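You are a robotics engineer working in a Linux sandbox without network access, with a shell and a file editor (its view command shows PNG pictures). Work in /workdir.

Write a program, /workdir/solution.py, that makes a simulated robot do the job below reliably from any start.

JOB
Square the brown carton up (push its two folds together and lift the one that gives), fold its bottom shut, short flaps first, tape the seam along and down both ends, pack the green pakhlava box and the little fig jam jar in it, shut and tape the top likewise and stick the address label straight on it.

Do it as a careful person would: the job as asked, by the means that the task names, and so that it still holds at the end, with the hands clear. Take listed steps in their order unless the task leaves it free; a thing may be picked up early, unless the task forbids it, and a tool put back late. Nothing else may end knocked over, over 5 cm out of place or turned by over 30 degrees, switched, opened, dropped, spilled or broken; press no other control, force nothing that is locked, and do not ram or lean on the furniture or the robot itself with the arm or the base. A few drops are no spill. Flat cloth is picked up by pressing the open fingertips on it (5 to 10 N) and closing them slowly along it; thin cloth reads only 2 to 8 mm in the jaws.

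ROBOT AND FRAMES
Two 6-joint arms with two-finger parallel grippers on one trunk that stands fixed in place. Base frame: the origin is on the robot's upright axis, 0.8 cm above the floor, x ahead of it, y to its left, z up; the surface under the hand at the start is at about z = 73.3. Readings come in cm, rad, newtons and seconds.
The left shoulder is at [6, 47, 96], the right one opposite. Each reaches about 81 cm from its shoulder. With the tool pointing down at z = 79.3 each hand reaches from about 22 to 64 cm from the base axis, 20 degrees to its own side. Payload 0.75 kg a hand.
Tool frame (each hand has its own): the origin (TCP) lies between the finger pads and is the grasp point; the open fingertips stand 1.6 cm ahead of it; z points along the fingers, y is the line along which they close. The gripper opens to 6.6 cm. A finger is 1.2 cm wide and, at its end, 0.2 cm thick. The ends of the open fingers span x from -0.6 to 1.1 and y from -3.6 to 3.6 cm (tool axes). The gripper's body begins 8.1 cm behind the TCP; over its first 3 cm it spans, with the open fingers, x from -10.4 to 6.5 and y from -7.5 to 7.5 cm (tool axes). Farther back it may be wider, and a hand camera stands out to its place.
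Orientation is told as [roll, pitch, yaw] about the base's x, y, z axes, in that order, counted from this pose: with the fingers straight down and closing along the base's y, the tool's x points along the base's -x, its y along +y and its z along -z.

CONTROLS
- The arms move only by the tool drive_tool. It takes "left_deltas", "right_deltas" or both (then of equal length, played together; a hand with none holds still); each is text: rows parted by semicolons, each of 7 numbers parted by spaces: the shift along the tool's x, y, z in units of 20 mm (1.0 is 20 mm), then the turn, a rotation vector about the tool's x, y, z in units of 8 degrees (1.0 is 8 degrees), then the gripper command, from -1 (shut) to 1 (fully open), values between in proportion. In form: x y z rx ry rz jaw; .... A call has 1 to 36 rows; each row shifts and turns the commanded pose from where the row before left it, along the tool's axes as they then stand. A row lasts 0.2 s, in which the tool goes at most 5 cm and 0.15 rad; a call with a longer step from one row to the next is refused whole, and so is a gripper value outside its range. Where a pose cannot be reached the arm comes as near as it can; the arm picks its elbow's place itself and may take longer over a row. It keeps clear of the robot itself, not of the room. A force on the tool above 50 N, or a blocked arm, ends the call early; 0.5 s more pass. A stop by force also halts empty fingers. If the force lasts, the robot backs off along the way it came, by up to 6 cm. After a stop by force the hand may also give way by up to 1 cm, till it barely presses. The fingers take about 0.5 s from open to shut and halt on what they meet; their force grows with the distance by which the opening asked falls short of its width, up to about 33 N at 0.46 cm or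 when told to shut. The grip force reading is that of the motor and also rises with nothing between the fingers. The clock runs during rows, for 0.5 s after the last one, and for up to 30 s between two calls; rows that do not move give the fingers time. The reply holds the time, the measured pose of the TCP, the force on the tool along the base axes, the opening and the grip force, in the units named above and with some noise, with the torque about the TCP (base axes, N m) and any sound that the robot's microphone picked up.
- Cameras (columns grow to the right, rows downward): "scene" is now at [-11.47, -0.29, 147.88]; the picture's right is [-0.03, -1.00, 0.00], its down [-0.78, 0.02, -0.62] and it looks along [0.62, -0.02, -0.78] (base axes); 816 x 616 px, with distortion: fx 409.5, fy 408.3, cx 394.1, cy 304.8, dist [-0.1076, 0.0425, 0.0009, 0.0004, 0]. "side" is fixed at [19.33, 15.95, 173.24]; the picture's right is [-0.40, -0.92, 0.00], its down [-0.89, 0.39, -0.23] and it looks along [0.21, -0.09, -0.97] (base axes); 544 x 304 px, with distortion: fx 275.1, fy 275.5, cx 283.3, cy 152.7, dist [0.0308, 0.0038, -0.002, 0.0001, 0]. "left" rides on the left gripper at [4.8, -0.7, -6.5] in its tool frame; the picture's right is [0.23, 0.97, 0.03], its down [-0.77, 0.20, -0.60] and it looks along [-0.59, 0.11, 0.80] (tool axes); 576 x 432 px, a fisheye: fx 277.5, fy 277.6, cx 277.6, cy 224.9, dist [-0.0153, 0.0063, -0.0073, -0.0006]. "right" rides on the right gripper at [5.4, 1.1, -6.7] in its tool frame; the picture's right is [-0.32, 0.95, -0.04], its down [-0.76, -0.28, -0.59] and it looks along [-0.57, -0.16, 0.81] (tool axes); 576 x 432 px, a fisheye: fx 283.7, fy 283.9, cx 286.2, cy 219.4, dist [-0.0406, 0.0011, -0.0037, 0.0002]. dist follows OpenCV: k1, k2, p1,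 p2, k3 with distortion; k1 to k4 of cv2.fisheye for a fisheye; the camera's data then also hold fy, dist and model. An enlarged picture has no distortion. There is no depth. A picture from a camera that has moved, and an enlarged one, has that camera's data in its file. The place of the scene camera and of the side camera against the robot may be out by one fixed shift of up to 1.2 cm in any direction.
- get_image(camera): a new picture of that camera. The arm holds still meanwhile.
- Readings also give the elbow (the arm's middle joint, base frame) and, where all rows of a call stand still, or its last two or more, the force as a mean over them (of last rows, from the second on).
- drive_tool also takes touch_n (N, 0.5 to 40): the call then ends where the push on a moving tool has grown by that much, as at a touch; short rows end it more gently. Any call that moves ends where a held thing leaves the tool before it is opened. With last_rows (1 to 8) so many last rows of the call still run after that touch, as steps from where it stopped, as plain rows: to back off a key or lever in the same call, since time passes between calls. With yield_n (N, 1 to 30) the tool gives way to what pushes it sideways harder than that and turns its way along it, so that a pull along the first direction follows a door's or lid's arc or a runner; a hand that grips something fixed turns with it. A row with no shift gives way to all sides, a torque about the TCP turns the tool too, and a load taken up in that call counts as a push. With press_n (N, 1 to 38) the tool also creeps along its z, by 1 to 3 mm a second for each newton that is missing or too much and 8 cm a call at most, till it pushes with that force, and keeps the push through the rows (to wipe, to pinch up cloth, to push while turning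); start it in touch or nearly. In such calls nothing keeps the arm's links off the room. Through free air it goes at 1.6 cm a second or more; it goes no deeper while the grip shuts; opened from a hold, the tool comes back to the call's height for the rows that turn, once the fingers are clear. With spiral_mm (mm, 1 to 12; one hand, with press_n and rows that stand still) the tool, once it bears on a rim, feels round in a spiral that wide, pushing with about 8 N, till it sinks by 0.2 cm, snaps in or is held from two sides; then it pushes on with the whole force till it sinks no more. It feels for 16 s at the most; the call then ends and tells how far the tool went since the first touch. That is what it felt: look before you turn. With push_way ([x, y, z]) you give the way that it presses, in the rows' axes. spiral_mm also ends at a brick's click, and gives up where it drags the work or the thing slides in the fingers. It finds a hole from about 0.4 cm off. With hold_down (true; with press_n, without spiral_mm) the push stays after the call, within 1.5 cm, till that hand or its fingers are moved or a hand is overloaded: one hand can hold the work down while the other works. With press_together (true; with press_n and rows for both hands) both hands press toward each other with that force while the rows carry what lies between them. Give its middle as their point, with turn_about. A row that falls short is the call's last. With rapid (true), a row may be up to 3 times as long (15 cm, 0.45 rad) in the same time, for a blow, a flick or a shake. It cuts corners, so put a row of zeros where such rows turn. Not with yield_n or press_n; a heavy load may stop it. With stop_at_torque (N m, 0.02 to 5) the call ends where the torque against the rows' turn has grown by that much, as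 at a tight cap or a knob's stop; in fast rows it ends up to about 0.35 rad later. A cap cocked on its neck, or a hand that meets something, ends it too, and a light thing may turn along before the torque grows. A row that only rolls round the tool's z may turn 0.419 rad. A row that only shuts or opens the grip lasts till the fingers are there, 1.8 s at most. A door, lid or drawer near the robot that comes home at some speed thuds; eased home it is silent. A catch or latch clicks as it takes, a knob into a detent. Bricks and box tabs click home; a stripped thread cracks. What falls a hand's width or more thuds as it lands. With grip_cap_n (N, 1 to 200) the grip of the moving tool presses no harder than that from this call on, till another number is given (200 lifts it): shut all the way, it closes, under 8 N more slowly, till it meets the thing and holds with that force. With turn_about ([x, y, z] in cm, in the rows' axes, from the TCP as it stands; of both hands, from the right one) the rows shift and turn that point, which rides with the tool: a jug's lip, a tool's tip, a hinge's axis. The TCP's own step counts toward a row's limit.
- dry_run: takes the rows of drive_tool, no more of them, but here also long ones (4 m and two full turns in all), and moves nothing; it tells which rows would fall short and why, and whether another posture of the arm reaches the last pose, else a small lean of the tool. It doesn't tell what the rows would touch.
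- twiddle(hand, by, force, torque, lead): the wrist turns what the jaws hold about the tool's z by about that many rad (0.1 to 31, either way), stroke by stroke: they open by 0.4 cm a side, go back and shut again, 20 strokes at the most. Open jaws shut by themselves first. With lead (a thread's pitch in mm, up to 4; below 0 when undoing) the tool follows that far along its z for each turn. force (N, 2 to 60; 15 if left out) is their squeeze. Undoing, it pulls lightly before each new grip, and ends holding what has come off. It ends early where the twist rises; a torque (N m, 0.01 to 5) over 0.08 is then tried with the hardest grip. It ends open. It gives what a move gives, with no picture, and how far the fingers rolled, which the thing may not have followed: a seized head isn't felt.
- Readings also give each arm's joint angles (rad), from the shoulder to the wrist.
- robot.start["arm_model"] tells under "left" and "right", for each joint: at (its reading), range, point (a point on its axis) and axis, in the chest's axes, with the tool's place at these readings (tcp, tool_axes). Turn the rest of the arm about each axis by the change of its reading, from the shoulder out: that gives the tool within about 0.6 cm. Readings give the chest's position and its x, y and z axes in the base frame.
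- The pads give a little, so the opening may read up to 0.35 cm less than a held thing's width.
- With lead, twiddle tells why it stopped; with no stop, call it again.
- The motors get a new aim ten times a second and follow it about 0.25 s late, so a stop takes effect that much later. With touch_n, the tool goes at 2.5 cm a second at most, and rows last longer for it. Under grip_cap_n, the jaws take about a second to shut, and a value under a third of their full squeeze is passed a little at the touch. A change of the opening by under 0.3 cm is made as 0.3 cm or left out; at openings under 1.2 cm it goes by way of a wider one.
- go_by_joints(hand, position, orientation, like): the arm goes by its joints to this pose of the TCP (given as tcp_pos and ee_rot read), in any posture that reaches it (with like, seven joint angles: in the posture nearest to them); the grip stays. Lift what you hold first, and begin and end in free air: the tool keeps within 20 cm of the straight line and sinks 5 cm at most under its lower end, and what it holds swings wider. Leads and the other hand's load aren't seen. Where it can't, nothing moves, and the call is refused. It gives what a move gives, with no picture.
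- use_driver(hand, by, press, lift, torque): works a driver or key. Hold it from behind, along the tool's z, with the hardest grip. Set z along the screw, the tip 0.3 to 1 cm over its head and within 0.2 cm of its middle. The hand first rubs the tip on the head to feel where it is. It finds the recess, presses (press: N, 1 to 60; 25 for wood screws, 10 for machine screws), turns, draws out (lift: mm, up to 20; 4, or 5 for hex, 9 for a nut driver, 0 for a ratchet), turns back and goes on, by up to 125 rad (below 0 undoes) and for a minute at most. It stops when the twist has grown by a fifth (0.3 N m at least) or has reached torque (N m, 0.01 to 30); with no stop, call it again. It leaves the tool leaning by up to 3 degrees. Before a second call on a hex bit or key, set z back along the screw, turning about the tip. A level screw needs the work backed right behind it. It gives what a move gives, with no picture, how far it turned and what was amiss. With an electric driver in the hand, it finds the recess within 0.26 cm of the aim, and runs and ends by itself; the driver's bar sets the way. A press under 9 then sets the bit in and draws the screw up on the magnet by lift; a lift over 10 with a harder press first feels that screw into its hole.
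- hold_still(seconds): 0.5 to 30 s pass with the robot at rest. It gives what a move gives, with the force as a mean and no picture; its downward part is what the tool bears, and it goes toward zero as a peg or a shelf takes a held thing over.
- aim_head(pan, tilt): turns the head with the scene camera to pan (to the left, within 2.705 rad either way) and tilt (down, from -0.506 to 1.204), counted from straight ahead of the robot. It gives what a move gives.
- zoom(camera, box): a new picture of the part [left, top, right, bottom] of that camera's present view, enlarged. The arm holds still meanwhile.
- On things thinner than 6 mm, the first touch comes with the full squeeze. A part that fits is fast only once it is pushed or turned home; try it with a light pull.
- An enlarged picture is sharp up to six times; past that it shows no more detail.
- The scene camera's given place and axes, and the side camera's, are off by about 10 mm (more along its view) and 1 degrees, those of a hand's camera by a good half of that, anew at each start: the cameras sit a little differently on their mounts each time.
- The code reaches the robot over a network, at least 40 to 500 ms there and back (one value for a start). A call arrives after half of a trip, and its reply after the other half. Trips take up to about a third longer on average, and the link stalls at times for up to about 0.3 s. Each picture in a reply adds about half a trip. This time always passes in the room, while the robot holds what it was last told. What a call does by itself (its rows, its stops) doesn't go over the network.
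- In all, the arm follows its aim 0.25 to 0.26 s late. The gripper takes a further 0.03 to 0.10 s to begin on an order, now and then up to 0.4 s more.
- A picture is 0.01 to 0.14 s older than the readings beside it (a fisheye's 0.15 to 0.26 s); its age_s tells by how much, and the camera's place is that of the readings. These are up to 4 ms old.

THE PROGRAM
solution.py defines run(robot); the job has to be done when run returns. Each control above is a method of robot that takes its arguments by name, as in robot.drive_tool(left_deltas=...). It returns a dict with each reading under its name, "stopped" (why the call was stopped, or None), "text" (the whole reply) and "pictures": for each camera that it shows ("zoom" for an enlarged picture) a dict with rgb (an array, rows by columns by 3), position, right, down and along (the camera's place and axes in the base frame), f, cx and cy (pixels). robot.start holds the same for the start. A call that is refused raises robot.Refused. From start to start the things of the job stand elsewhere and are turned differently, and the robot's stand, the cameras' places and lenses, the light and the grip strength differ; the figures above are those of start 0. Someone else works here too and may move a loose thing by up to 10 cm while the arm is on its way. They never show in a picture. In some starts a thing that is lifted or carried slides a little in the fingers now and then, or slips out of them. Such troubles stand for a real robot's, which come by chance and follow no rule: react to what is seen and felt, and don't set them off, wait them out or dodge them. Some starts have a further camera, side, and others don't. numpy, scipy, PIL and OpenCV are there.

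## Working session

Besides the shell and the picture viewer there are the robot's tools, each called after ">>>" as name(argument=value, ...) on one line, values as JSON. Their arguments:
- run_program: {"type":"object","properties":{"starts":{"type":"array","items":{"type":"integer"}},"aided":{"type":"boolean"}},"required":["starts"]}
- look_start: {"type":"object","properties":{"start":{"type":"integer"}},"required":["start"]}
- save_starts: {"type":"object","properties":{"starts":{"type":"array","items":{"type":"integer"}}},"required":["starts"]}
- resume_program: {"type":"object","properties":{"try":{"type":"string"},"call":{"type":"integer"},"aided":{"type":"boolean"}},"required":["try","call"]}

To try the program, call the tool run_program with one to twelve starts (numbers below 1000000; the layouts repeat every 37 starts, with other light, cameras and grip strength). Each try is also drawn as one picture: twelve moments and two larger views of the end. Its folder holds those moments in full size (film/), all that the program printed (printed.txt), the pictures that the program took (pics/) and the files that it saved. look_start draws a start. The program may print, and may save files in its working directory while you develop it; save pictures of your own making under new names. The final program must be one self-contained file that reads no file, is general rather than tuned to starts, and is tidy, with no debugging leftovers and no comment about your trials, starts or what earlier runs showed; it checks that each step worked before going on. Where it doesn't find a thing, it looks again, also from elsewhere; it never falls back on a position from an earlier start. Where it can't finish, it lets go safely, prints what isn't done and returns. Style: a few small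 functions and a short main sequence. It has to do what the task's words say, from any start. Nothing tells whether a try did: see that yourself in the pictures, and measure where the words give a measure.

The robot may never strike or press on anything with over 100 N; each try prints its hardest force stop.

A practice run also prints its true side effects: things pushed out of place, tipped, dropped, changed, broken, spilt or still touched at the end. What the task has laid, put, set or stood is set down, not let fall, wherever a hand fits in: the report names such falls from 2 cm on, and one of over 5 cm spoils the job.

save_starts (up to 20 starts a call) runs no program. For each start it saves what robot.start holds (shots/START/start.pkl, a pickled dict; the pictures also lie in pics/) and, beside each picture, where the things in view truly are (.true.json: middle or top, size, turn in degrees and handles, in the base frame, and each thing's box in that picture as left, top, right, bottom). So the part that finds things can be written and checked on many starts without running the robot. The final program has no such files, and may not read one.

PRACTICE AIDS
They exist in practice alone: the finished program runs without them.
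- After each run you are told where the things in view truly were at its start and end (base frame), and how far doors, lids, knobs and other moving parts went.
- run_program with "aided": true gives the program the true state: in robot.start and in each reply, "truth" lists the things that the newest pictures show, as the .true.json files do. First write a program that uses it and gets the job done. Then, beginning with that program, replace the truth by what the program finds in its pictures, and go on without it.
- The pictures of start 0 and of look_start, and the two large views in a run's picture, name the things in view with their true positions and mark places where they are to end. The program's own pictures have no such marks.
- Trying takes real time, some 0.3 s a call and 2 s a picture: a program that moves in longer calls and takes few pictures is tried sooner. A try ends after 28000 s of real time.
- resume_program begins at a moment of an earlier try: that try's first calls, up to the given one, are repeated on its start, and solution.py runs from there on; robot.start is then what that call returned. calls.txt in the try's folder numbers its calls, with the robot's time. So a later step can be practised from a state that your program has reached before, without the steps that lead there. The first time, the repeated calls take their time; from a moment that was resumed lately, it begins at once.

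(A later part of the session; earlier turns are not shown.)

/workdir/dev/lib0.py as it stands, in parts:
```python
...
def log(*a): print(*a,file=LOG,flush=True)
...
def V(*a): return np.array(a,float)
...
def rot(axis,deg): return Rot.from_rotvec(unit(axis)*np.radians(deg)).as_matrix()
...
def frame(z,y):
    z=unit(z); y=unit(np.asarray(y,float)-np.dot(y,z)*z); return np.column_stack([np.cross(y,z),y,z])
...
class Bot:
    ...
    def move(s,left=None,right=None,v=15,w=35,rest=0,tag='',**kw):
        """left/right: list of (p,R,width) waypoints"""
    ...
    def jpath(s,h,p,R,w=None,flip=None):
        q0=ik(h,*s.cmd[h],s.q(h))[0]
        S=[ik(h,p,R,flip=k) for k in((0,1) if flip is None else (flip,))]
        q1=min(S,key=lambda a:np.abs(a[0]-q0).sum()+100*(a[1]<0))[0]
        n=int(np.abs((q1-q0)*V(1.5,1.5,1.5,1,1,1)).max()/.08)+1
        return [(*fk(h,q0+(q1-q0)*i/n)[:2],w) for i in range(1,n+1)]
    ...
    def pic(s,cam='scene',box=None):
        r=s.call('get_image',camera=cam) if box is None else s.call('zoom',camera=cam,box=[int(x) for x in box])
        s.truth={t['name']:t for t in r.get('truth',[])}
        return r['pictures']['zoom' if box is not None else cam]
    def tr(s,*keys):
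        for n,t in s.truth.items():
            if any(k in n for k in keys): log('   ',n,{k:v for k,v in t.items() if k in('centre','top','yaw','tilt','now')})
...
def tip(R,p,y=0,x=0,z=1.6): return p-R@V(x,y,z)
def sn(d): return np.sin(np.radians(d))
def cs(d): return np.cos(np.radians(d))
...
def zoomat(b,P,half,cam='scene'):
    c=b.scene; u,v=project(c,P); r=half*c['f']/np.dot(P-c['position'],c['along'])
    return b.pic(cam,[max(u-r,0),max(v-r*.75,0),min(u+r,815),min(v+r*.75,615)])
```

View /workdir/m.png

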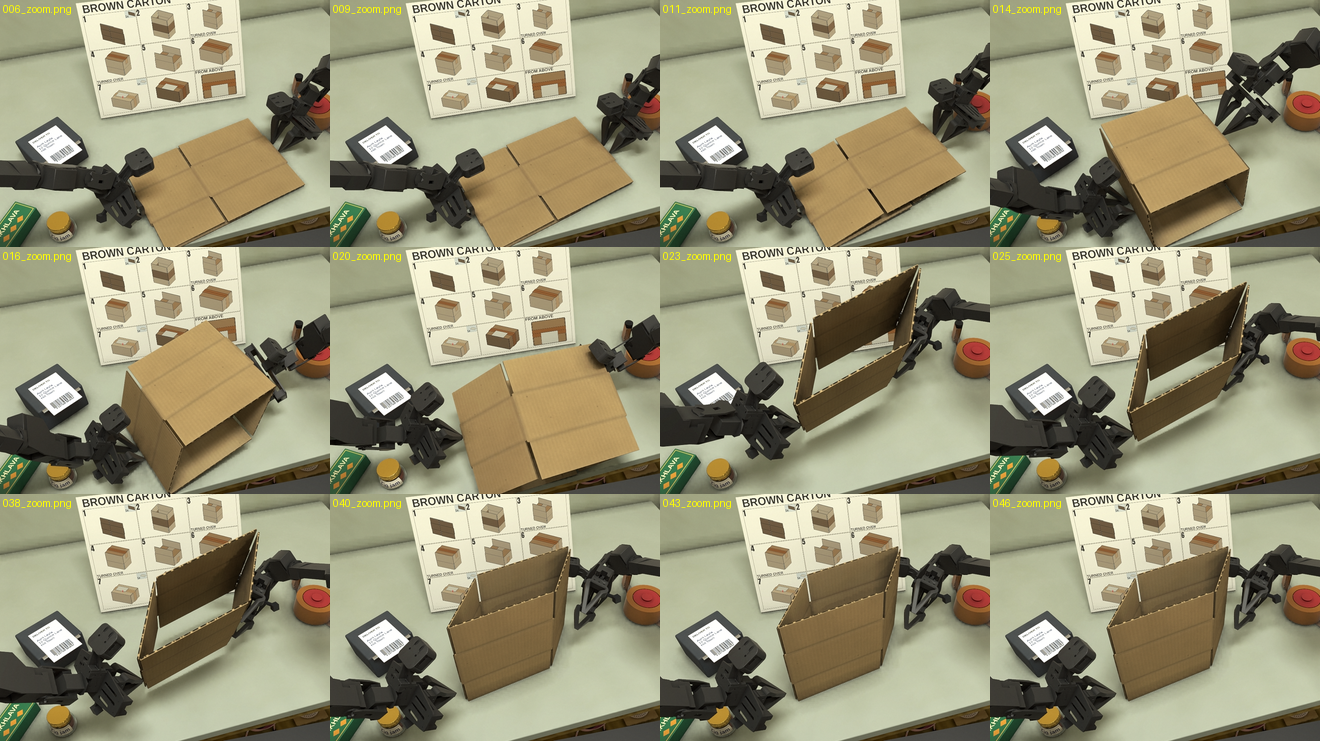

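```bash
cd /workdir && ls && wc dev/*.py && cat dev/lib0.py
```

```text
dev
last.sh
m.png
mont.py
pics
runs
shots
solution.py
start0
   10    19   587 dev/e1.py
   23    60  1336 dev/e2.py
   13    31   672 dev/e3.py
   15    45   906 dev/e4.py
   16    51  1029 dev/e5.py
    7    15   269 dev/e6.py
   24    91  1721 dev/fake.py
   23    70  1407 dev/kin.py
  156   555  8918 dev/lib0.py
   27    65  1405 dev/sq.py
  314  1002 18250 total
import numpy as np, cv2, pickle
from scipy.spatial.transform import Rotation as Rot
DOWN=np.diag([-1.,1.,-1.])
LOG=open('log.txt','w'); REC=open('rec.pkl','wb')
np.set_printoptions(precision=2,suppress=True,linewidth=200)
def log(*a): print(*a,file=LOG,flush=True)
def F(v,n=1): return ','.join('%.*f'%(n,x) for x in v) if v is not None else '-'
def V(*a): return np.array(a,float)
def unit(v): v=np.asarray(v,float); return v/np.linalg.norm(v)
def rot(axis,deg): return Rot.from_rotvec(unit(axis)*np.radians(deg)).as_matrix()
X,Y,Z=np.eye(3)
def frame(z,y):
    z=unit(z); y=unit(np.asarray(y,float)-np.dot(y,z)*z); return np.column_stack([np.cross(y,z),y,z])
SHOULDER={'left':V(6,47,96),'right':V(6,-47,96)}
QLO=V(-2.96,-1.72,0.125,-2.96,-1.74,-2.96); QHI=V(2.96,1.13,3.01,2.96,2.11,2.96)
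UP_LEN,UP_ANG,FORE,HAND=np.hypot(5.955,30),np.arctan2(5.955,30),30.,19.97
def _r(ax,a): return Rot.from_rotvec(ax*a).as_matrix()
TOOL0=np.column_stack([-Z,Y,X])
def sgn(h): return V(-1,1,1,-1,1,-1) if h=='left' else np.ones(6)
def fk(h,q):
    q=np.asarray(q)*sgn(h); A=_r(Z,q[0]); e=SHOULDER[h]+A@_r(Y,q[1]+UP_ANG)@Z*UP_LEN
    B=A@_r(Y,q[1]+q[2]-np.pi/2); w=e+B@X*FORE
    C=B@_r(X,q[3])@_r(Y,q[4])@_r(X,q[5]); return w+C@X*HAND,C@TOOL0,e,w
def ik(h,p,R,near=None,flip=None):
    """returns q, margin (rad; <0 unreachable)"""
    w=p-R[:,2]*HAND-SHOULDER[h]; a=np.arctan2(w[1],w[0]); r=np.hypot(w[0],w[1]); d=np.linalg.norm(w)
    c=(d*d-UP_LEN**2-FORE**2)/(2*UP_LEN*FORE); bend=np.arccos(np.clip(c,-1,1))
    up=np.arctan2(r,w[2])-np.arctan2(FORE*np.sin(bend),UP_LEN+FORE*np.cos(bend))
    C=(_r(Z,a)@_r(Y,up+bend-np.pi/2)).T@R@TOOL0.T
    q5=np.arccos(np.clip(C[0,0],-1,1)); q4=np.arctan2(C[1,0],-C[2,0]); q6=np.arctan2(C[0,1],C[0,2])
    wrap=lambda x:(x+np.pi)%(2*np.pi)-np.pi
    S=[V(a,up-UP_ANG,bend+UP_ANG,wrap(q4+k*np.pi),q5*(1-2*k),wrap(q6+k*np.pi))*sgn(h) for k in(0,1)]
    if near is not None:
        S=[near+wrap(s-near) for s in S]; q=min(S,key=lambda s:np.abs(s-near).sum())
    else: q=S[flip or 0]
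    return q,min((q-QLO).min(),(QHI-q).min(),(59.5-d)/10)
class Bot:
    def __init__(s,robot):
        s.r=robot; s.last=robot.start; s.cmd={}; s.jaw={}; s.n=0
        for h in('left','right'):
            s.cmd[h]=s.pose(h); s.jaw[h]=s.last[h+'_gripper_width'] if s.last[h+'_grasp_force']<3 else 0
    def pose(s,h): return V(*s.last[h+'_tcp_pos']),Rot.from_euler('xyz',s.last[h+'_ee_rot']).as_matrix()@DOWN
    def q(s,h): return np.delete(V(*s.last[h+'_joint angles']),2)
    def call(s,name,**k):
        r=getattr(s.r,name)(**k); s.n+=1
        if 'clock' in r and 'left_tcp_pos' in r: s.last=r
        return r
    def st(s,tag='',hands=('left','right')):
        for h in hands:
            p,R=s.pose(h); pickle.dump((s.n,tag,h,s.cmd[h],{k:v for k,v in s.last.items() if k.startswith(h)}),REC); REC.flush()
            log(s.n,tag,h[0],'p',F(p),'e',F(p-s.cmd[h][0]),'F',F(s.last[h+'_ft_force'],0),'w',s.last[h+'_gripper_width'])
    def move(s,left=None,right=None,v=15,w=35,rest=0,tag='',**kw):
        """left/right: list of (p,R,width) waypoints"""
        paths={h:([q] if isinstance(q,tuple) else q) for h,q in(('left',left),('right',right)) if q is not None}
        n=max(len(q) for q in paths.values()); seq={h:[] for h in paths}
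        cur={h:(*s.cmd[h],s.jaw[h]) for h in paths}
        for i in range(n):
            goal={}; k=1
            for h,q in paths.items():
                g=(tuple(q[min(i,len(q)-1)])+(None,None))[:3]
                goal[h]=tuple(c if a is None else a for a,c in zip(g,cur[h]))
                k=max(k,np.linalg.norm(goal[h][0]-cur[h][0])/(v*.2),np.degrees(Rot.from_matrix(cur[h][1].T@goal[h][1]).magnitude())/(w*.2))
            k=int(np.ceil(k-1e-6))
            for h in paths:
                rv=Rot.from_matrix(cur[h][1].T@goal[h][1]).as_rotvec()
                for j in range(1,k+1):
                    seq[h].append((cur[h][0]+(goal[h][0]-cur[h][0])*j/k,cur[h][1]@Rot.from_rotvec(rv*j/k).as_matrix(),cur[h][2]+(goal[h][2]-cur[h][2])*j/k))
            cur=goal
        for h in seq:
            q=s.q(h)
            for i,(p,R,_) in enumerate(seq[h]):
                q2,m=ik(h,p,R,q)
                if m<0: log('UNREACHABLE',tag,h,i,p,q2,m); raise SystemError('reach')
                if np.abs(q2-q).max()>.6: log('fast joint',tag,h,i,q,q2)
                q=q2
        for h in seq: seq[h]+=[seq[h][-1]]*rest
        N=len(next(iter(seq.values())))
        for a in range(0,N,36):
            args={}
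            for h in seq:
                p,R=s.cmd[h]; rows=[]
                for q,Q,j in seq[h][a:a+36]:
                    rows.append(' '.join('%.4f'%x for x in[*(R.T@(q-p)/2),*np.degrees(Rot.from_matrix(R.T@Q).as_rotvec())/8,np.clip(j/3.3-1,-1,1)])); p,R=q,Q
                args[h+'_deltas']=';'.join(rows); s.cmd[h]=(p,R); s.jaw[h]=j
            s.call('drive_tool',**args,**kw)
            s.st(tag,seq)
            extra=[l for l in s.last['text'].split('\n') if not l.startswith(('clock','left_','right_','left joints','right joints','chest','head','stops so'))]
            if extra: log('   TEXT',extra)
            if s.last['stopped']:
                for h in seq: s.cmd[h]=s.pose(h)
                return False
        return True
    def jpath(s,h,p,R,w=None,flip=None):
        q0=ik(h,*s.cmd[h],s.q(h))[0]
        S=[ik(h,p,R,flip=k) for k in((0,1) if flip is None else (flip,))]
        q1=min(S,key=lambda a:np.abs(a[0]-q0).sum()+100*(a[1]<0))[0]
        n=int(np.abs((q1-q0)*V(1.5,1.5,1.5,1,1,1)).max()/.08)+1
        return [(*fk(h,q0+(q1-q0)*i/n)[:2],w) for i in range(1,n+1)]
    def jump(s,h,p,R,flip=0):
        q,m=ik(h,p,R,flip=flip)
        s.call('go_by_joints',hand=h,position=[float(x) for x in p],orientation=[float(x) for x in Rot.from_matrix(R@DOWN.T).as_euler('xyz')],like=[float(x) for x in np.insert(q,2,0)])
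        s.cmd[h]=(p,R); s.st('jump',[h]); log('   q',q,s.q(h))
    def pic(s,cam='scene',box=None):
        r=s.call('get_image',camera=cam) if box is None else s.call('zoom',camera=cam,box=[int(x) for x in box])
        s.truth={t['name']:t for t in r.get('truth',[])}
        return r['pictures']['zoom' if box is not None else cam]
    def tr(s,*keys):
        for n,t in s.truth.items():
            if any(k in n for k in keys): log('   ',n,{k:v for k,v in t.items() if k in('centre','top','yaw','tilt','now')})
    def ang(s,tag=''):
        c=s.truth.get('brown carton',{})
        log(' ',s.n,'TRUTH',tag,F(c.get('centre')),c.get('yaw'),c.get('tilt'),' '.join(sorted(''.join(w[0] for w in n.split()[2:4])[::-1]+'=%d'%t['now'] for n,t in s.truth.items() if t.get('now'))))
def tip(R,p,y=0,x=0,z=1.6): return p-R@V(x,y,z)
def sn(d): return np.sin(np.radians(d))
def cs(d): return np.cos(np.radians(d))
def jac(h,q):
    p,R=fk(h,q)[:2]; J=np.zeros((6,6))
    for i in range(6):
        p2,R2=fk(h,q+np.eye(6)[i]*1e-5)[:2]; J[:3,i]=(p2-p)/100/1e-5; J[3:,i]=Rot.from_matrix(R2@R.T).as_rotvec()/1e-5
    return J
def recs(f):
    out=[]; f=open(f,'rb')
    while True:
        try: out.append(pickle.load(f))
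        except EOFError: return out
KJ=V(70,265,227,78,45,10.4)
def forced(b,h,pose,Fv):
    q=ik(h,pose[0],pose[1],b.q(h))[0]; p,R=fk(h,q+jac(h,q)[:3].T@Fv/KJ)[:2]; return (p,R)+tuple(pose[2:])
def camR(c): return np.array([c['right'],c['down'],c['along']],float)
def project(c,P):
    q=(np.asarray(P,float)-c['position'])@camR(c).T; x,y=q[...,0]/q[...,2],q[...,1]/q[...,2]; r2=x*x+y*y; d=c.get('dist')
    if c.get('model')=='fisheye':
        r=np.hypot(q[...,0],q[...,1])+1e-9; t=np.arctan2(r,q[...,2]); k=t*(1+d[0]*t**2+d[1]*t**4+d[2]*t**6+d[3]*t**8)/r; x,y=q[...,0]*k,q[...,1]*k
    elif d is not None:
        k=1+d[0]*r2+d[1]*r2**2+d[4]*r2**3; x,y=x*k+2*d[2]*x*y+d[3]*(r2+2*x*x),y*k+d[2]*(r2+2*y*y)+2*d[3]*x*y
    return np.stack([c['f']*x+c['cx'],c.get('fy',c['f'])*y+c['cy']],-1)
def rectify(c,o,ex,ey,w,h,res):
    i,j=np.meshgrid(np.arange(int(w*res)),np.arange(int(h*res)))
    uv=project(c,o+(i/res-w/2)[...,None]*ex+(j/res-h/2)[...,None]*ey).astype(np.float32)
    return cv2.remap(np.ascontiguousarray(c['rgb']),uv[...,0],uv[...,1],cv2.INTER_LINEAR)
def loadpic(f):
    import json
    c=json.load(open(f[:-4]+'.json')); c['rgb']=cv2.imread(f)[...,::-1].copy()
    for k in('position','right','down','along'): c[k]=V(*c[k])
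    return c
def grid(im,w,h,res,step=2):
    im=im.copy()
    for a in np.arange(-(w//2//step)*step,w/2,step):
        x=int((a+w/2)*res); im[::4,x]=(0,255,255); cv2.putText(im,'%g'%a,(x+1,10),0,.35,(0,0,255))
    for a in np.arange(-(h//2//step)*step,h/2,step):
        y=int((a+h/2)*res); im[y,::4]=(0,255,255); cv2.putText(im,'%g'%-a,(0,y-1),0,.35,(0,0,255))
    return im
def save(f,im): cv2.imwrite(f,np.ascontiguousarray(im[...,::-1]))
def zoomat(b,P,half,cam='scene'):
    c=b.scene; u,v=project(c,P); r=half*c['f']/np.dot(P-c['position'],c['along'])
    return b.pic(cam,[max(u-r,0),max(v-r*.75,0),min(u+r,815),min(v+r*.75,615)])
```

```bash
cd /workdir && cat dev/sq.py dev/e5.py dev/e6.py dev/e4.py dev/fake.py last.sh
```

```text
def square(robot):
    b=Bot(robot); T={t['name']:t for t in robot.start['truth']}
    c=T['brown carton']; a=np.radians(c['yaw']); u=V(np.cos(a),np.sin(a),0); f=np.cross(Z,u); zt=c['foot_top_z'][0]
    o=V(*c['centre'][:2],zt)-11*u
    P=lambda s,t,z:o+s*u+t*f+z*Z
    RL=lambda e:frame(u*cs(e)-Z*sn(e),f); RR=lambda e:frame(-u*cs(e)-Z*sn(e),-f)
    b.call('aim_head',pan=-0.2,tilt=0.9)
    def see(tag): b.pic('scene',[200,170,500,395]); b.ang(tag)
    rp=lambda s,z,e=62:(tip(RR(e),P(s,0,z),x=-.5),RR(e),3)
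    lp=lambda s,z,e=64:(tip(RL(e),P(s,0,z),x=-.5),RL(e),3)
    b.move(left=lp(-7,12),right=rp(39,15))
    b.move(left=lp(-4,0.),right=rp(38.5,0.5))
    b.move(right=rp(32.5,.7),v=4); see('slid')
    o=o-4*u
    def go(A,v=5):
        L=[];R=[]
        for a in A:
            n=np.interp(a,[2,8,20,40],[18,14,5,1]); d=unit(u*(22+15*cs(a))+Z*15*sn(a))
            L.append(forced(b,'left',lp(0,np.interp(a,[20,70],[.1,.5]),np.interp(a,[20,70],[64,44])),d*n*.55))
            R.append(forced(b,'right',rp(22+15*cs(a),.3+15*sn(a),np.interp(a,[20,70],[62,40])),-d*n))
        b.move(left=L,right=R,v=v); see(A[-1])
    go([2]); go([8,14,20],3); go([30,40,50,60,70,80,92])
    b.rp,b.lp,b.go=rp,lp,go
    return b,see
def cframe(b):
    c=b.truth['brown carton']; a=np.radians(c['yaw']); u=V(np.cos(a),np.sin(a),0); f=np.cross(Z,u); o=V(*c['centre'])-.2*Z
    return (lambda s,t,z:o+s*u+t*f+z*Z),u,f
def axes(yaw): u=V(cs(yaw),sn(yaw),0); return u,np.cross(Z,u)
def hold3(b,c,yaw,psi,n,gap=0,el=40,eps=25):
    u,f=axes(yaw); A=rot(u,psi)
    RR=frame(-u*cs(eps)-A@Z*sn(eps),-A@f); RL=frame(u*cs(el)-Z*sn(el),f)
    return forced(b,'left',(tip(RL,c-(11.4+gap)*u,x=-.5),RL,0),u*n),forced(b,'right',(tip(RR,c+(11.4+gap)*u,x=-.5),RR,6.6),-u*n)
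def both(b,L,**k): return b.move(left=[a[0] for a in L],right=[a[1] for a in L],**k)
def upright(robot):
    b,see=square(robot)
    P,u,f=cframe(b); yaw=b.truth['brown carton']['yaw']; zt=74.1; c=P(0,0,0); c[2]=zt+7.9
    b.move(right=[b.rp(22,15,10),b.rp(22.8,9,15),hold3(b,c,yaw,15,0)[1]],v=8); see('slid down')
    b.move(left=[b.lp(-1.5,1.5,44),hold3(b,c+.7*Z,yaw,15,0,1)[0]],v=8)
    both(b,[hold3(b,c,yaw,15,6)],v=3); see('held')
    c1=V(37,-9,zt+12.75)
    both(b,[hold3(b,c+9*Z,yaw,15,6)]+[hold3(b,(c+9*Z)*(1-t)+(c1+4*Z)*t,yaw*(1-t)-65*t,15-90*t,6) for t in np.linspace(.1,1,10)],v=8); see('turned')
    both(b,[hold3(b,c1-.5*Z,-65,-75,6)],v=4); see('down')
    return b,see,c1
def run(robot):
    b,see,c1=upright(robot)
    for i in range(6): b.call('hold_still',seconds=30)
    see('dwelt')
    both(b,[hold3(b,c1,-65,-75,0,4)],v=6); see('released')
    b.call('hold_still',seconds=10); see('10')
    b.call('hold_still',seconds=30); see('40')
def run(robot):
    b=Bot(robot); T={t['name']:t for t in robot.start['truth']}; b.scene=robot.start['pictures']['scene']
    g=T['red tape gun']; G=rot(Z,g['yaw']); o=V(*g['centre'])
    gp=V(-4.8,-1.75,0); GR=frame(-Z,Y)
    def at(pt,where,Gn): return where+Gn@(gp-pt),Gn@GR
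    p,R=at(V(0,0,0),o,G)
    b.move(right=[(p+25*Z,R,5),(p+8*Z,R,5)],left=(V(30,35,105),)); b.pic('right')
    b.move(right=(p-.4*Z,R,5),v=6); b.move(right=(None,None,0),rest=4); zoomat(b,p,14)
    b.move(right=(p+15*Z,),v=8); zoomat(b,o+15*Z,18); b.tr('gun'); b.pic('right')
    ro=V(14.15,-5.05,0); w=V(35,-15,110)
    b.move(right=at(ro,w,rot(Z,90))); zoomat(b,w,8); b.tr('gun')
    b.move(right=at(ro,w,rot(Z,150))); zoomat(b,w,8); b.tr('gun')
    d=unit(b.scene['position']-w); 
    w=V(30,-15,105)
    b.move(right=at(ro,w,rot(np.cross(Z,d),42)@rot(Z,110))); zoomat(b,w,8); zoomat(b,w-8*Y,20); b.tr('gun'); b.pic('right')
"""python3 dev/fake.py START [truth.pkl]: runs solution.py on a kinematic stand-in (reach check only)."""
import sys,os,pickle,json,runpy,numpy as np
from scipy.spatial.transform import Rotation as Rot
os.makedirs('/tmp/fake',exist_ok=True); os.chdir('/tmp/fake')
M=runpy.run_path('/workdir/solution.py'); DOWN=np.diag([-1.,1,-1])
class Fake:
    class Refused(Exception): pass
    def __init__(s,n):
        s.start=pickle.load(open(f'/workdir/shots/{n}/start.pkl','rb'))
        s.start['truth']=json.load(open(f'/workdir/shots/{n}/pics/000_scene.true.json'))['things']+M.get('FAKE_EXTRA',[])
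        s.r=dict(s.start); s.P={h:(np.array(s.r[h+'_tcp_pos']),Rot.from_euler('xyz',s.r[h+'_ee_rot']).as_matrix()@DOWN) for h in('left','right')}
    def drive_tool(s,left_deltas=None,right_deltas=None,**k):
        for h,d in(('left',left_deltas),('right',right_deltas)):
            if not d: continue
            p,R=s.P[h]; q=np.delete(s.r[h+'_joint angles'],2)
            for row in d.split(';'):
                a=np.array(row.split(),float); assert np.linalg.norm(a[:3])<=2.5 and np.linalg.norm(a[3:6])*8<8.6,row
                p=p+R@a[:3]*2; R=R@Rot.from_rotvec(np.radians(a[3:6]*8)).as_matrix(); q=M['ik'](h,p,R,q)[0]
            s.P[h]=p,R; s.r.update({h+'_tcp_pos':list(p),h+'_ee_rot':list(Rot.from_matrix(R@DOWN).as_euler('xyz')),h+'_joint angles':list(np.insert(q,2,0)),h+'_gripper_width':3.3*(a[6]+1)})
        return dict(s.r)
    def zoom(s,camera,box): return {'pictures':{'zoom':s.start['pictures'][camera]},'truth':s.start['truth']}
    def __getattr__(s,n): return lambda **k:dict(s.r)
try: M['run'](Fake(sys.argv[1])); print('fake ok')
finally: os.system("grep -E 'UNREACH|fast|HIT' log.txt | head -8")
#!/bin/bash
# last.sh cols width [pattern]
cd /workdir; d=$(ls -d runs/* | tail -1); echo $d; cat $d/log.txt | cut -c1-${CUT:-190} | tail -${N:-60}; python3 mont.py ${1:-3} ${2:-500} $(ls $d/pics/*.png | grep -v /000_ | grep -E "${3:-.}")
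```

View /workdir/start0/pics/000_scene.png

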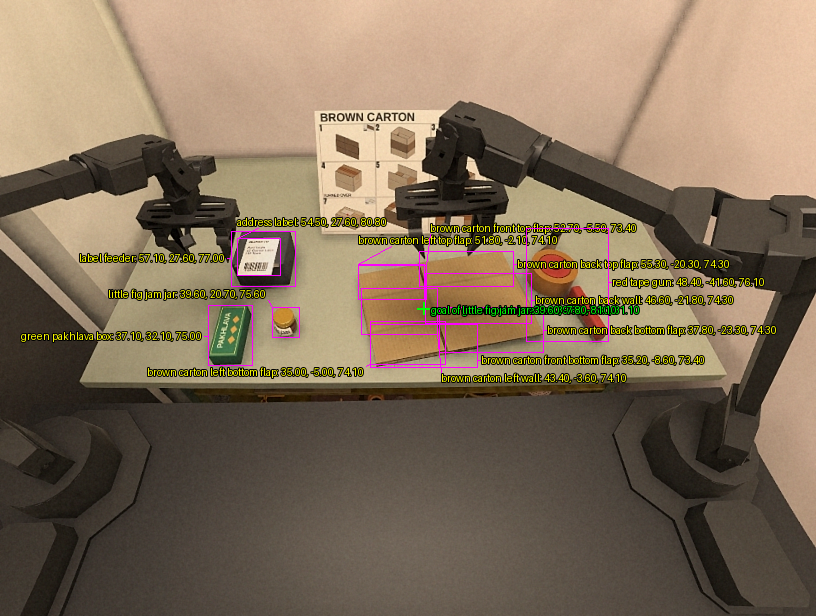

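```bash
cd /workdir && ls runs/017_start3 runs/017_start3/* | head -60; cat runs/017_start3/printed.txt | head; cat shots/3/pics/000_scene.true.json | python3 -c "
import json,sys
d=json.load(sys.stdin)
for k,v in d.items():
    if k!='things': print(k,v)
for t in d['things']: print(t)
"
```

```text
runs/017_start3/calls.txt
runs/017_start3/film.png
runs/017_start3/log.txt
runs/017_start3/printed.txt
runs/017_start3/rec.pkl
runs/017_start3/solution.py

runs/017_start3:
calls.txt
film
film.png
log.txt
pics
printed.txt
rec.pkl
solution.py

runs/017_start3/film:
00_0s.png
01_6s.png
02_19s.png
03_24s.png
04_31s.png
05_64s.png
06_125s.png
07_156s.png
08_186s.png
09_217s.png
10_260s.png
11_260s.png

runs/017_start3/pics:
000_left.json
000_left.png
000_right.json
000_right.png
000_scene.json
000_scene.png
000_side.json
000_side.png
006_zoom.json
006_zoom.png
009_zoom.json
009_zoom.png
011_zoom.json
011_zoom.png
014_zoom.json
014_zoom.png
016_zoom.json
016_zoom.png
020_zoom.json
020_zoom.png
023_zoom.json
023_zoom.png
025_zoom.json
025_zoom.png
038_zoom.json
038_zoom.png
040_zoom.json
040_zoom.png
time_s 0.0
{'name': 'brown carton', 'centre': [39.1, -11.7, 74.3], 'size': [22.0, 10.1, 0.4], 'yaw': -72.0, 'tilt': 0, 'foot_top_z': [74.2, 74.5]}
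{'name': 'green pakhlava box', 'centre': [34.1, 31.5, 75.9], 'size': [12.0, 5.5, 3.5], 'yaw': -30.0, 'tilt': 0, 'foot_top_z': [74.2, 77.6], 'box': [268, 250, 319, 299]}
{'name': 'brown carton inside', 'top': [34.8, -13.1, 82.0], 'size': [20.8, 13.8], 'yaw': -72.0}
{'name': 'little fig jam jar', 'centre': [32.5, 20.8, 76.7], 'size': [5.5, 5.5, 5.1], 'yaw': -97.0, 'tilt': 0, 'foot_top_z': [74.2, 79.3], 'box': [323, 269, 346, 297]}
{'name': 'address label', 'centre': [51.8, 21.5, 81.7], 'size': [7.6, 11.4, 0.0], 'yaw': -56.0, 'tilt': 0, 'foot_top_z': [81.6, 81.7], 'box': [333, 192, 368, 230]}
{'name': 'brown carton left bottom flap', 'centre': [29.9, -10.9, 75.0], 'handles': [[27.8, -14.1, 75.1]], 'moves': 'turns', 'axis': [0.3, -0.95, 0.03], 'pivot': [33.6, -9.8, 75.0], 'now': 0.0, 'shut_open': [90.0, 0.0], 'box': [430, 294, 496, 331]}
{'name': 'brown carton left wall', 'centre': [38.0, -8.4, 75.0], 'moves': 'turns', 'axis': [-0.95, -0.3, 0.0], 'pivot': [40.3, -15.5, 75.1], 'now': 2.0, 'shut_open': [90.0, 0.0], 'box': [420, 263, 488, 304]}
{'name': 'brown carton front bottom flap', 'centre': [30.6, -14.4, 74.3], 'handles': [[26.7, -11.9, 74.3]], 'moves': 'turns', 'axis': [-0.3, 0.95, 0.0], 'pivot': [34.3, -13.2, 74.3], 'now': 0.0, 'shut_open': [90.0, 0.0], 'box': [430, 297, 524, 333]}
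{'name': 'brown carton left top flap', 'centre': [46.1, -5.8, 75.0], 'handles': [[48.9, -4.9, 75.0]], 'moves': 'turns', 'axis': [-0.3, 0.95, -0.03], 'pivot': [42.5, -6.9, 75.0], 'now': 0.0, 'shut_open': [90.0, 0.0], 'box': [415, 241, 476, 272]}
{'name': 'brown carton front top flap', 'centre': [47.5, -9.0, 74.3], 'handles': [[50.4, -8.1, 74.3]], 'moves': 'turns', 'axis': [0.3, -0.95, 0.0], 'pivot': [43.9, -10.2, 74.3], 'now': 0.0, 'shut_open': [90.0, 0.0], 'box': [415, 241, 478, 269]}
{'name': 'brown carton back bottom flap', 'centre': [35.2, -28.7, 75.2], 'handles': [[33.4, -33.0, 75.2]], 'moves': 'turns', 'axis': [0.3, -0.95, 0.0], 'pivot': [38.8, -27.5, 75.2], 'now': 0.0, 'shut_open': [90.0, 0.0], 'box': [490, 283, 583, 322]}
{'name': 'brown carton back wall', 'centre': [43.6, -26.0, 75.2], 'moves': 'turns', 'axis': [-0.95, -0.3, 0.0], 'pivot': [47.0, -36.5, 75.1], 'now': 178.0, 'shut_open': [90.0, 0.0], 'box': [477, 252, 572, 296]}
{'name': 'label feeder', 'centre': [54.0, 22.9, 77.9], 'size': [12.0, 11.8, 7.5], 'yaw': -56.0, 'tilt': 0, 'foot_top_z': [74.2, 81.7], 'box': [315, 189, 371, 243]}
{'name': 'brown carton back top flap', 'centre': [52.1, -23.3, 75.2], 'handles': [[54.9, -22.4, 75.2]], 'moves': 'turns', 'axis': [-0.3, 0.95, 0.0], 'pivot': [48.5, -24.5, 75.2], 'now': 0.0, 'shut_open': [90.0, 0.0], 'box': [470, 230, 555, 262]}
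```

```bash
cd /workdir && python3 -c "
import json
for n in (0,15,16):
  d=json.load(open(f'shots/{n}/pics/000_scene.true.json'))
  for t in d['things']:
    if t['name'] in('red tape gun','brown carton'): print(n,t)
"
cat > dev/e7.py <<'E'
def run(robot):
    b=Bot(robot); T={t['name']:t for t in robot.start['truth']}; b.scene=robot.start['pictures']['scene']
    g=T['red tape gun']; G=rot(Z,g['yaw']); o=V(*g['centre'])
    c=T['brown carton']; a=np.radians(c['yaw']); u=V(np.cos(a),np.sin(a),0); f=np.cross(Z,u); zt=c['foot_top_z'][0]
    o0=V(*c['centre'][:2],zt)-11*u; P=lambda s,t,z:o0+s*u+t*f+z*Z
    A=25
    gp=V(-4.5,-1.75,-.6); GR=frame(-Z*cs(A)+X*sn(A),Y)
    def at(pt,where,Gn): return where+Gn@(gp-pt),Gn@GR
    p,R=at(V(0,0,0),o,G)
    RL=frame(-Z*sn(60)+u*cs(60),f)
    b.move(right=[(p+25*Z,R,5),(p+8*Z,R,5)],left=(tip(RL,P(2,0,10)),RL,0))
    b.move(right=(p-.2*Z,R,5),left=(tip(RL,P(2,0,-1)),RL,0),v=6); b.move(right=(None,None,0),rest=4); zoomat(b,p,14)
    b.move(right=(p+22*Z,),v=10)
    ro=V(14.15,-5.05,0)
    def use(fw,lean=0):
        up=Z*cs(lean)+fw*sn(lean); fw=fw*cs(lean)-Z*sn(lean)
        return np.column_stack([fw,up,np.cross(fw,up)])@np.column_stack([V(cs(-120),sn(-120),0),V(cs(150),sn(150),0),-Z]).T
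    fw=-u
    def see(w,tag):
        zoomat(b,w+4*Z,12); b.tr('gun','tape'); log(tag,'torque',b.last['right_wrist_torque'],list(b.truth)); b.pic('left')
    b.move(right=b.jpath('right',*at(ro,P(32,0,8),use(fw))),v=24,w=40); see(P(32,0,6),'above')
    b.move(right=at(ro,P(32,0,1.2),use(fw)),v=4,rest=2); see(P(32,0,2),'pressed')
    b.move(right=at(ro,P(20,0,1.2),use(fw)),v=4,rest=2); see(P(24,0,2),'drawn')
    b.move(right=at(ro,P(17,0,7),use(fw)),v=4,rest=2); see(P(22,0,2),'lifted')
E
cat dev/lib0.py dev/e7.py > solution.py; python3 dev/fake.py 0
```

```text
0 {'name': 'brown carton', 'centre': [44.0, -7.0, 73.4], 'size': [22.0, 10.1, 0.4], 'yaw': -80.0, 'tilt': 0, 'foot_top_z': [73.2, 73.6]}
0 {'name': 'red tape gun', 'centre': [48.4, -41.6, 76.1], 'size': [30.7, 12.5, 5.8], 'yaw': 11.0, 'tilt': 0, 'foot_top_z': [73.2, 79.0], 'handles': [[39.6, -45.1, 76.1]], 'box': [526, 228, 608, 341]}
15 {'name': 'brown carton', 'centre': [44.9, -9.4, 73.5], 'size': [22.0, 10.1, 0.4], 'yaw': -78.0, 'tilt': 0, 'foot_top_z': [73.4, 73.7]}
15 {'name': 'red tape gun', 'centre': [53.0, -43.8, 76.3], 'size': [30.7, 12.5, 5.8], 'yaw': 47.0, 'tilt': 0, 'foot_top_z': [73.4, 79.2], 'handles': [[48.0, -51.9, 76.3]], 'box': [557, 195, 673, 284]}
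16 {'name': 'brown carton', 'centre': [36.6, -17.8, 75.1], 'size': [22.0, 10.1, 0.4], 'yaw': -86.0, 'tilt': 0, 'foot_top_z': [75.0, 75.3]}
16 {'name': 'red tape gun', 'centre': [39.6, -53.7, 77.9], 'size': [30.7, 12.5, 5.8], 'yaw': 61.0, 'tilt': 0, 'foot_top_z': [75.0, 80.8], 'handles': [[36.6, -62.8, 77.9]], 'box': [566, 213, 701, 280]}
fast joint  right 0 [ 0.04  0.43  2.3   1.79  0.07 -1.92] [ 0.04  0.37  2.3   0.95  0.08 -1.09]
fake ok
```

```bash
cd /workdir && sed -i 's/A=25/A=0/' dev/e7.py && cat dev/lib0.py dev/e7.py > solution.py; python3 dev/fake.py 0
```

```text
fake ok
```

>>> run_program(starts=[0], aided=true)

```text
start 0: the program ran to its end; ended at 36 s after 17 calls; force stops 0; side effects: pc carton left is still touched; pc gun is still touched; picture: runs/018_start0/film.png
truly, at the start (base frame, cm): brown carton middle [44.0, -7.0, 73.4], turned -80.0 degrees; green pakhlava box middle [37.1, 32.1, 75.0], turned 0.0 degrees; brown carton inside top [39.6, -7.8, 81.1], turned -80.0 degrees; little fig jam jar middle [39.6, 20.7, 75.6], turned -108.0 degrees; address label middle [54.5, 27.6, 80.8], turned -91.0 degrees; label feeder middle [57.1, 27.6, 77.0], turned -91.0 degrees; brown carton left bottom flap middle [35.0, -5.0, 74.1], turned to 0.0 degrees (shut 90.0, open 0.0); brown carton front bottom flap middle [35.2, -8.6, 73.4], turned to 0.0 degrees (shut 90.0, open 0.0); brown carton left wall middle [43.4, -3.6, 74.1], turned to 2.0 degrees (shut 90.0, open 0.0); brown carton back bottom flap middle [37.8, -23.3, 74.3], turned to 0.0 degrees (shut 90.0, open 0.0); brown carton back wall middle [46.6, -21.8, 74.3], turned to 178.0 degrees (shut 90.0, open 0.0); brown carton left top flap middle [51.8, -2.1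, 74.1], turned to 0.0 degrees (shut 90.0, open 0.0); brown carton front top flap middle [52.7, -5.5, 73.4], turned to 0.0 degrees (shut 90.0, open 0.0); brown carton back top flap middle [55.3, -20.3, 74.3], turned to 0.0 degrees (shut 90.0, open 0.0); red tape gun middle [48.4, -41.6, 76.1], turned 11.0 degrees
truly, at the end (base frame, cm): brown carton middle [44.7, -7.9, 73.4], turned -80.0 degrees; green pakhlava box middle [37.1, 32.1, 75.0], turned 0.0 degrees; brown carton inside top [40.3, -8.6, 81.1], turned -80.0 degrees; little fig jam jar middle [39.6, 20.7, 75.6], turned -108.0 degrees; address label middle [54.5, 27.6, 80.8], turned -91.0 degrees; brown carton left wall middle [44.1, -4.4, 74.1], turned to 2.0 degrees (shut 90.0, open 0.0); red tape gun middle [44.8, -9.3, 93.5], turned -63.0 degrees; brown carton left bottom flap middle [35.7, -5.9, 74.1], turned to 0.0 degrees (shut 90.0, open 0.0); brown carton left top flap middle [52.4, -3.0, 74.1], turned to 0.0 degrees (shut 90.0, open 0.0); brown carton front bottom flap middle [35.9, -9.4, 73.4], turned to 0.0 degrees (shut 90.0, open 0.0); brown carton front top flap middle [53.4, -6.4, 73.4], turned to 0.0 degrees (shut 90.0, open 0.0); brown carton back wall middle [47.2, -22.7, 74.3], turned to 178.0 degrees (shut 90.0, open 0.0); brown carton back bottom flap middle [38.4, -24.2, 74.3], turned to 0.0 degrees (shut 90.0, open 0.0); brown carton back top flap middle [55.9, -21.2, 74.3], turned to 0.0 degrees (shut 90.0, open 0.0); label feeder middle [57.1, 27.6, 77.0], turned -91.0 degrees; carton leaflet middle [78.1, -5.7, 86.5], turned -91.0 degrees
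truly, parts that move: brown carton left bottom flap turns from 90 (shut) to 0 (open) degrees: 0 at the start, 0 to 0 on the way, 0 at the end; brown carton front bottom flap turns from 90 (shut) to 0 (open) degrees: 0 at the start, 0 to 0 on the way, 0 at the end; brown carton left wall turns from 90 (shut) to 0 (open) degrees: 2 at the start, 2 to 2.1 on the way, 2 at the end; brown carton back bottom flap turns from 90 (shut) to 0 (open) degrees: 0 at the start, 0 to 0 on the way, 0 at the end; brown carton back wall turns from 90 (shut) to 0 (open) degrees: 178 at the start, 178 to 178 on the way, 178 at the end; brown carton left top flap turns from 90 (shut) to 0 (open) degrees: 0 at the start, 0 to 0 on the way, 0 at the end; brown carton front top flap turns from 90 (shut) to 0 (open) degrees: 0 at the start, 0 to 0 on the way, 0 at the end; brown carton back top flap turns from 90 (shut) to 0 (open) degrees: 0 at the start, 0 to 0 on the way, 0 at the end
```

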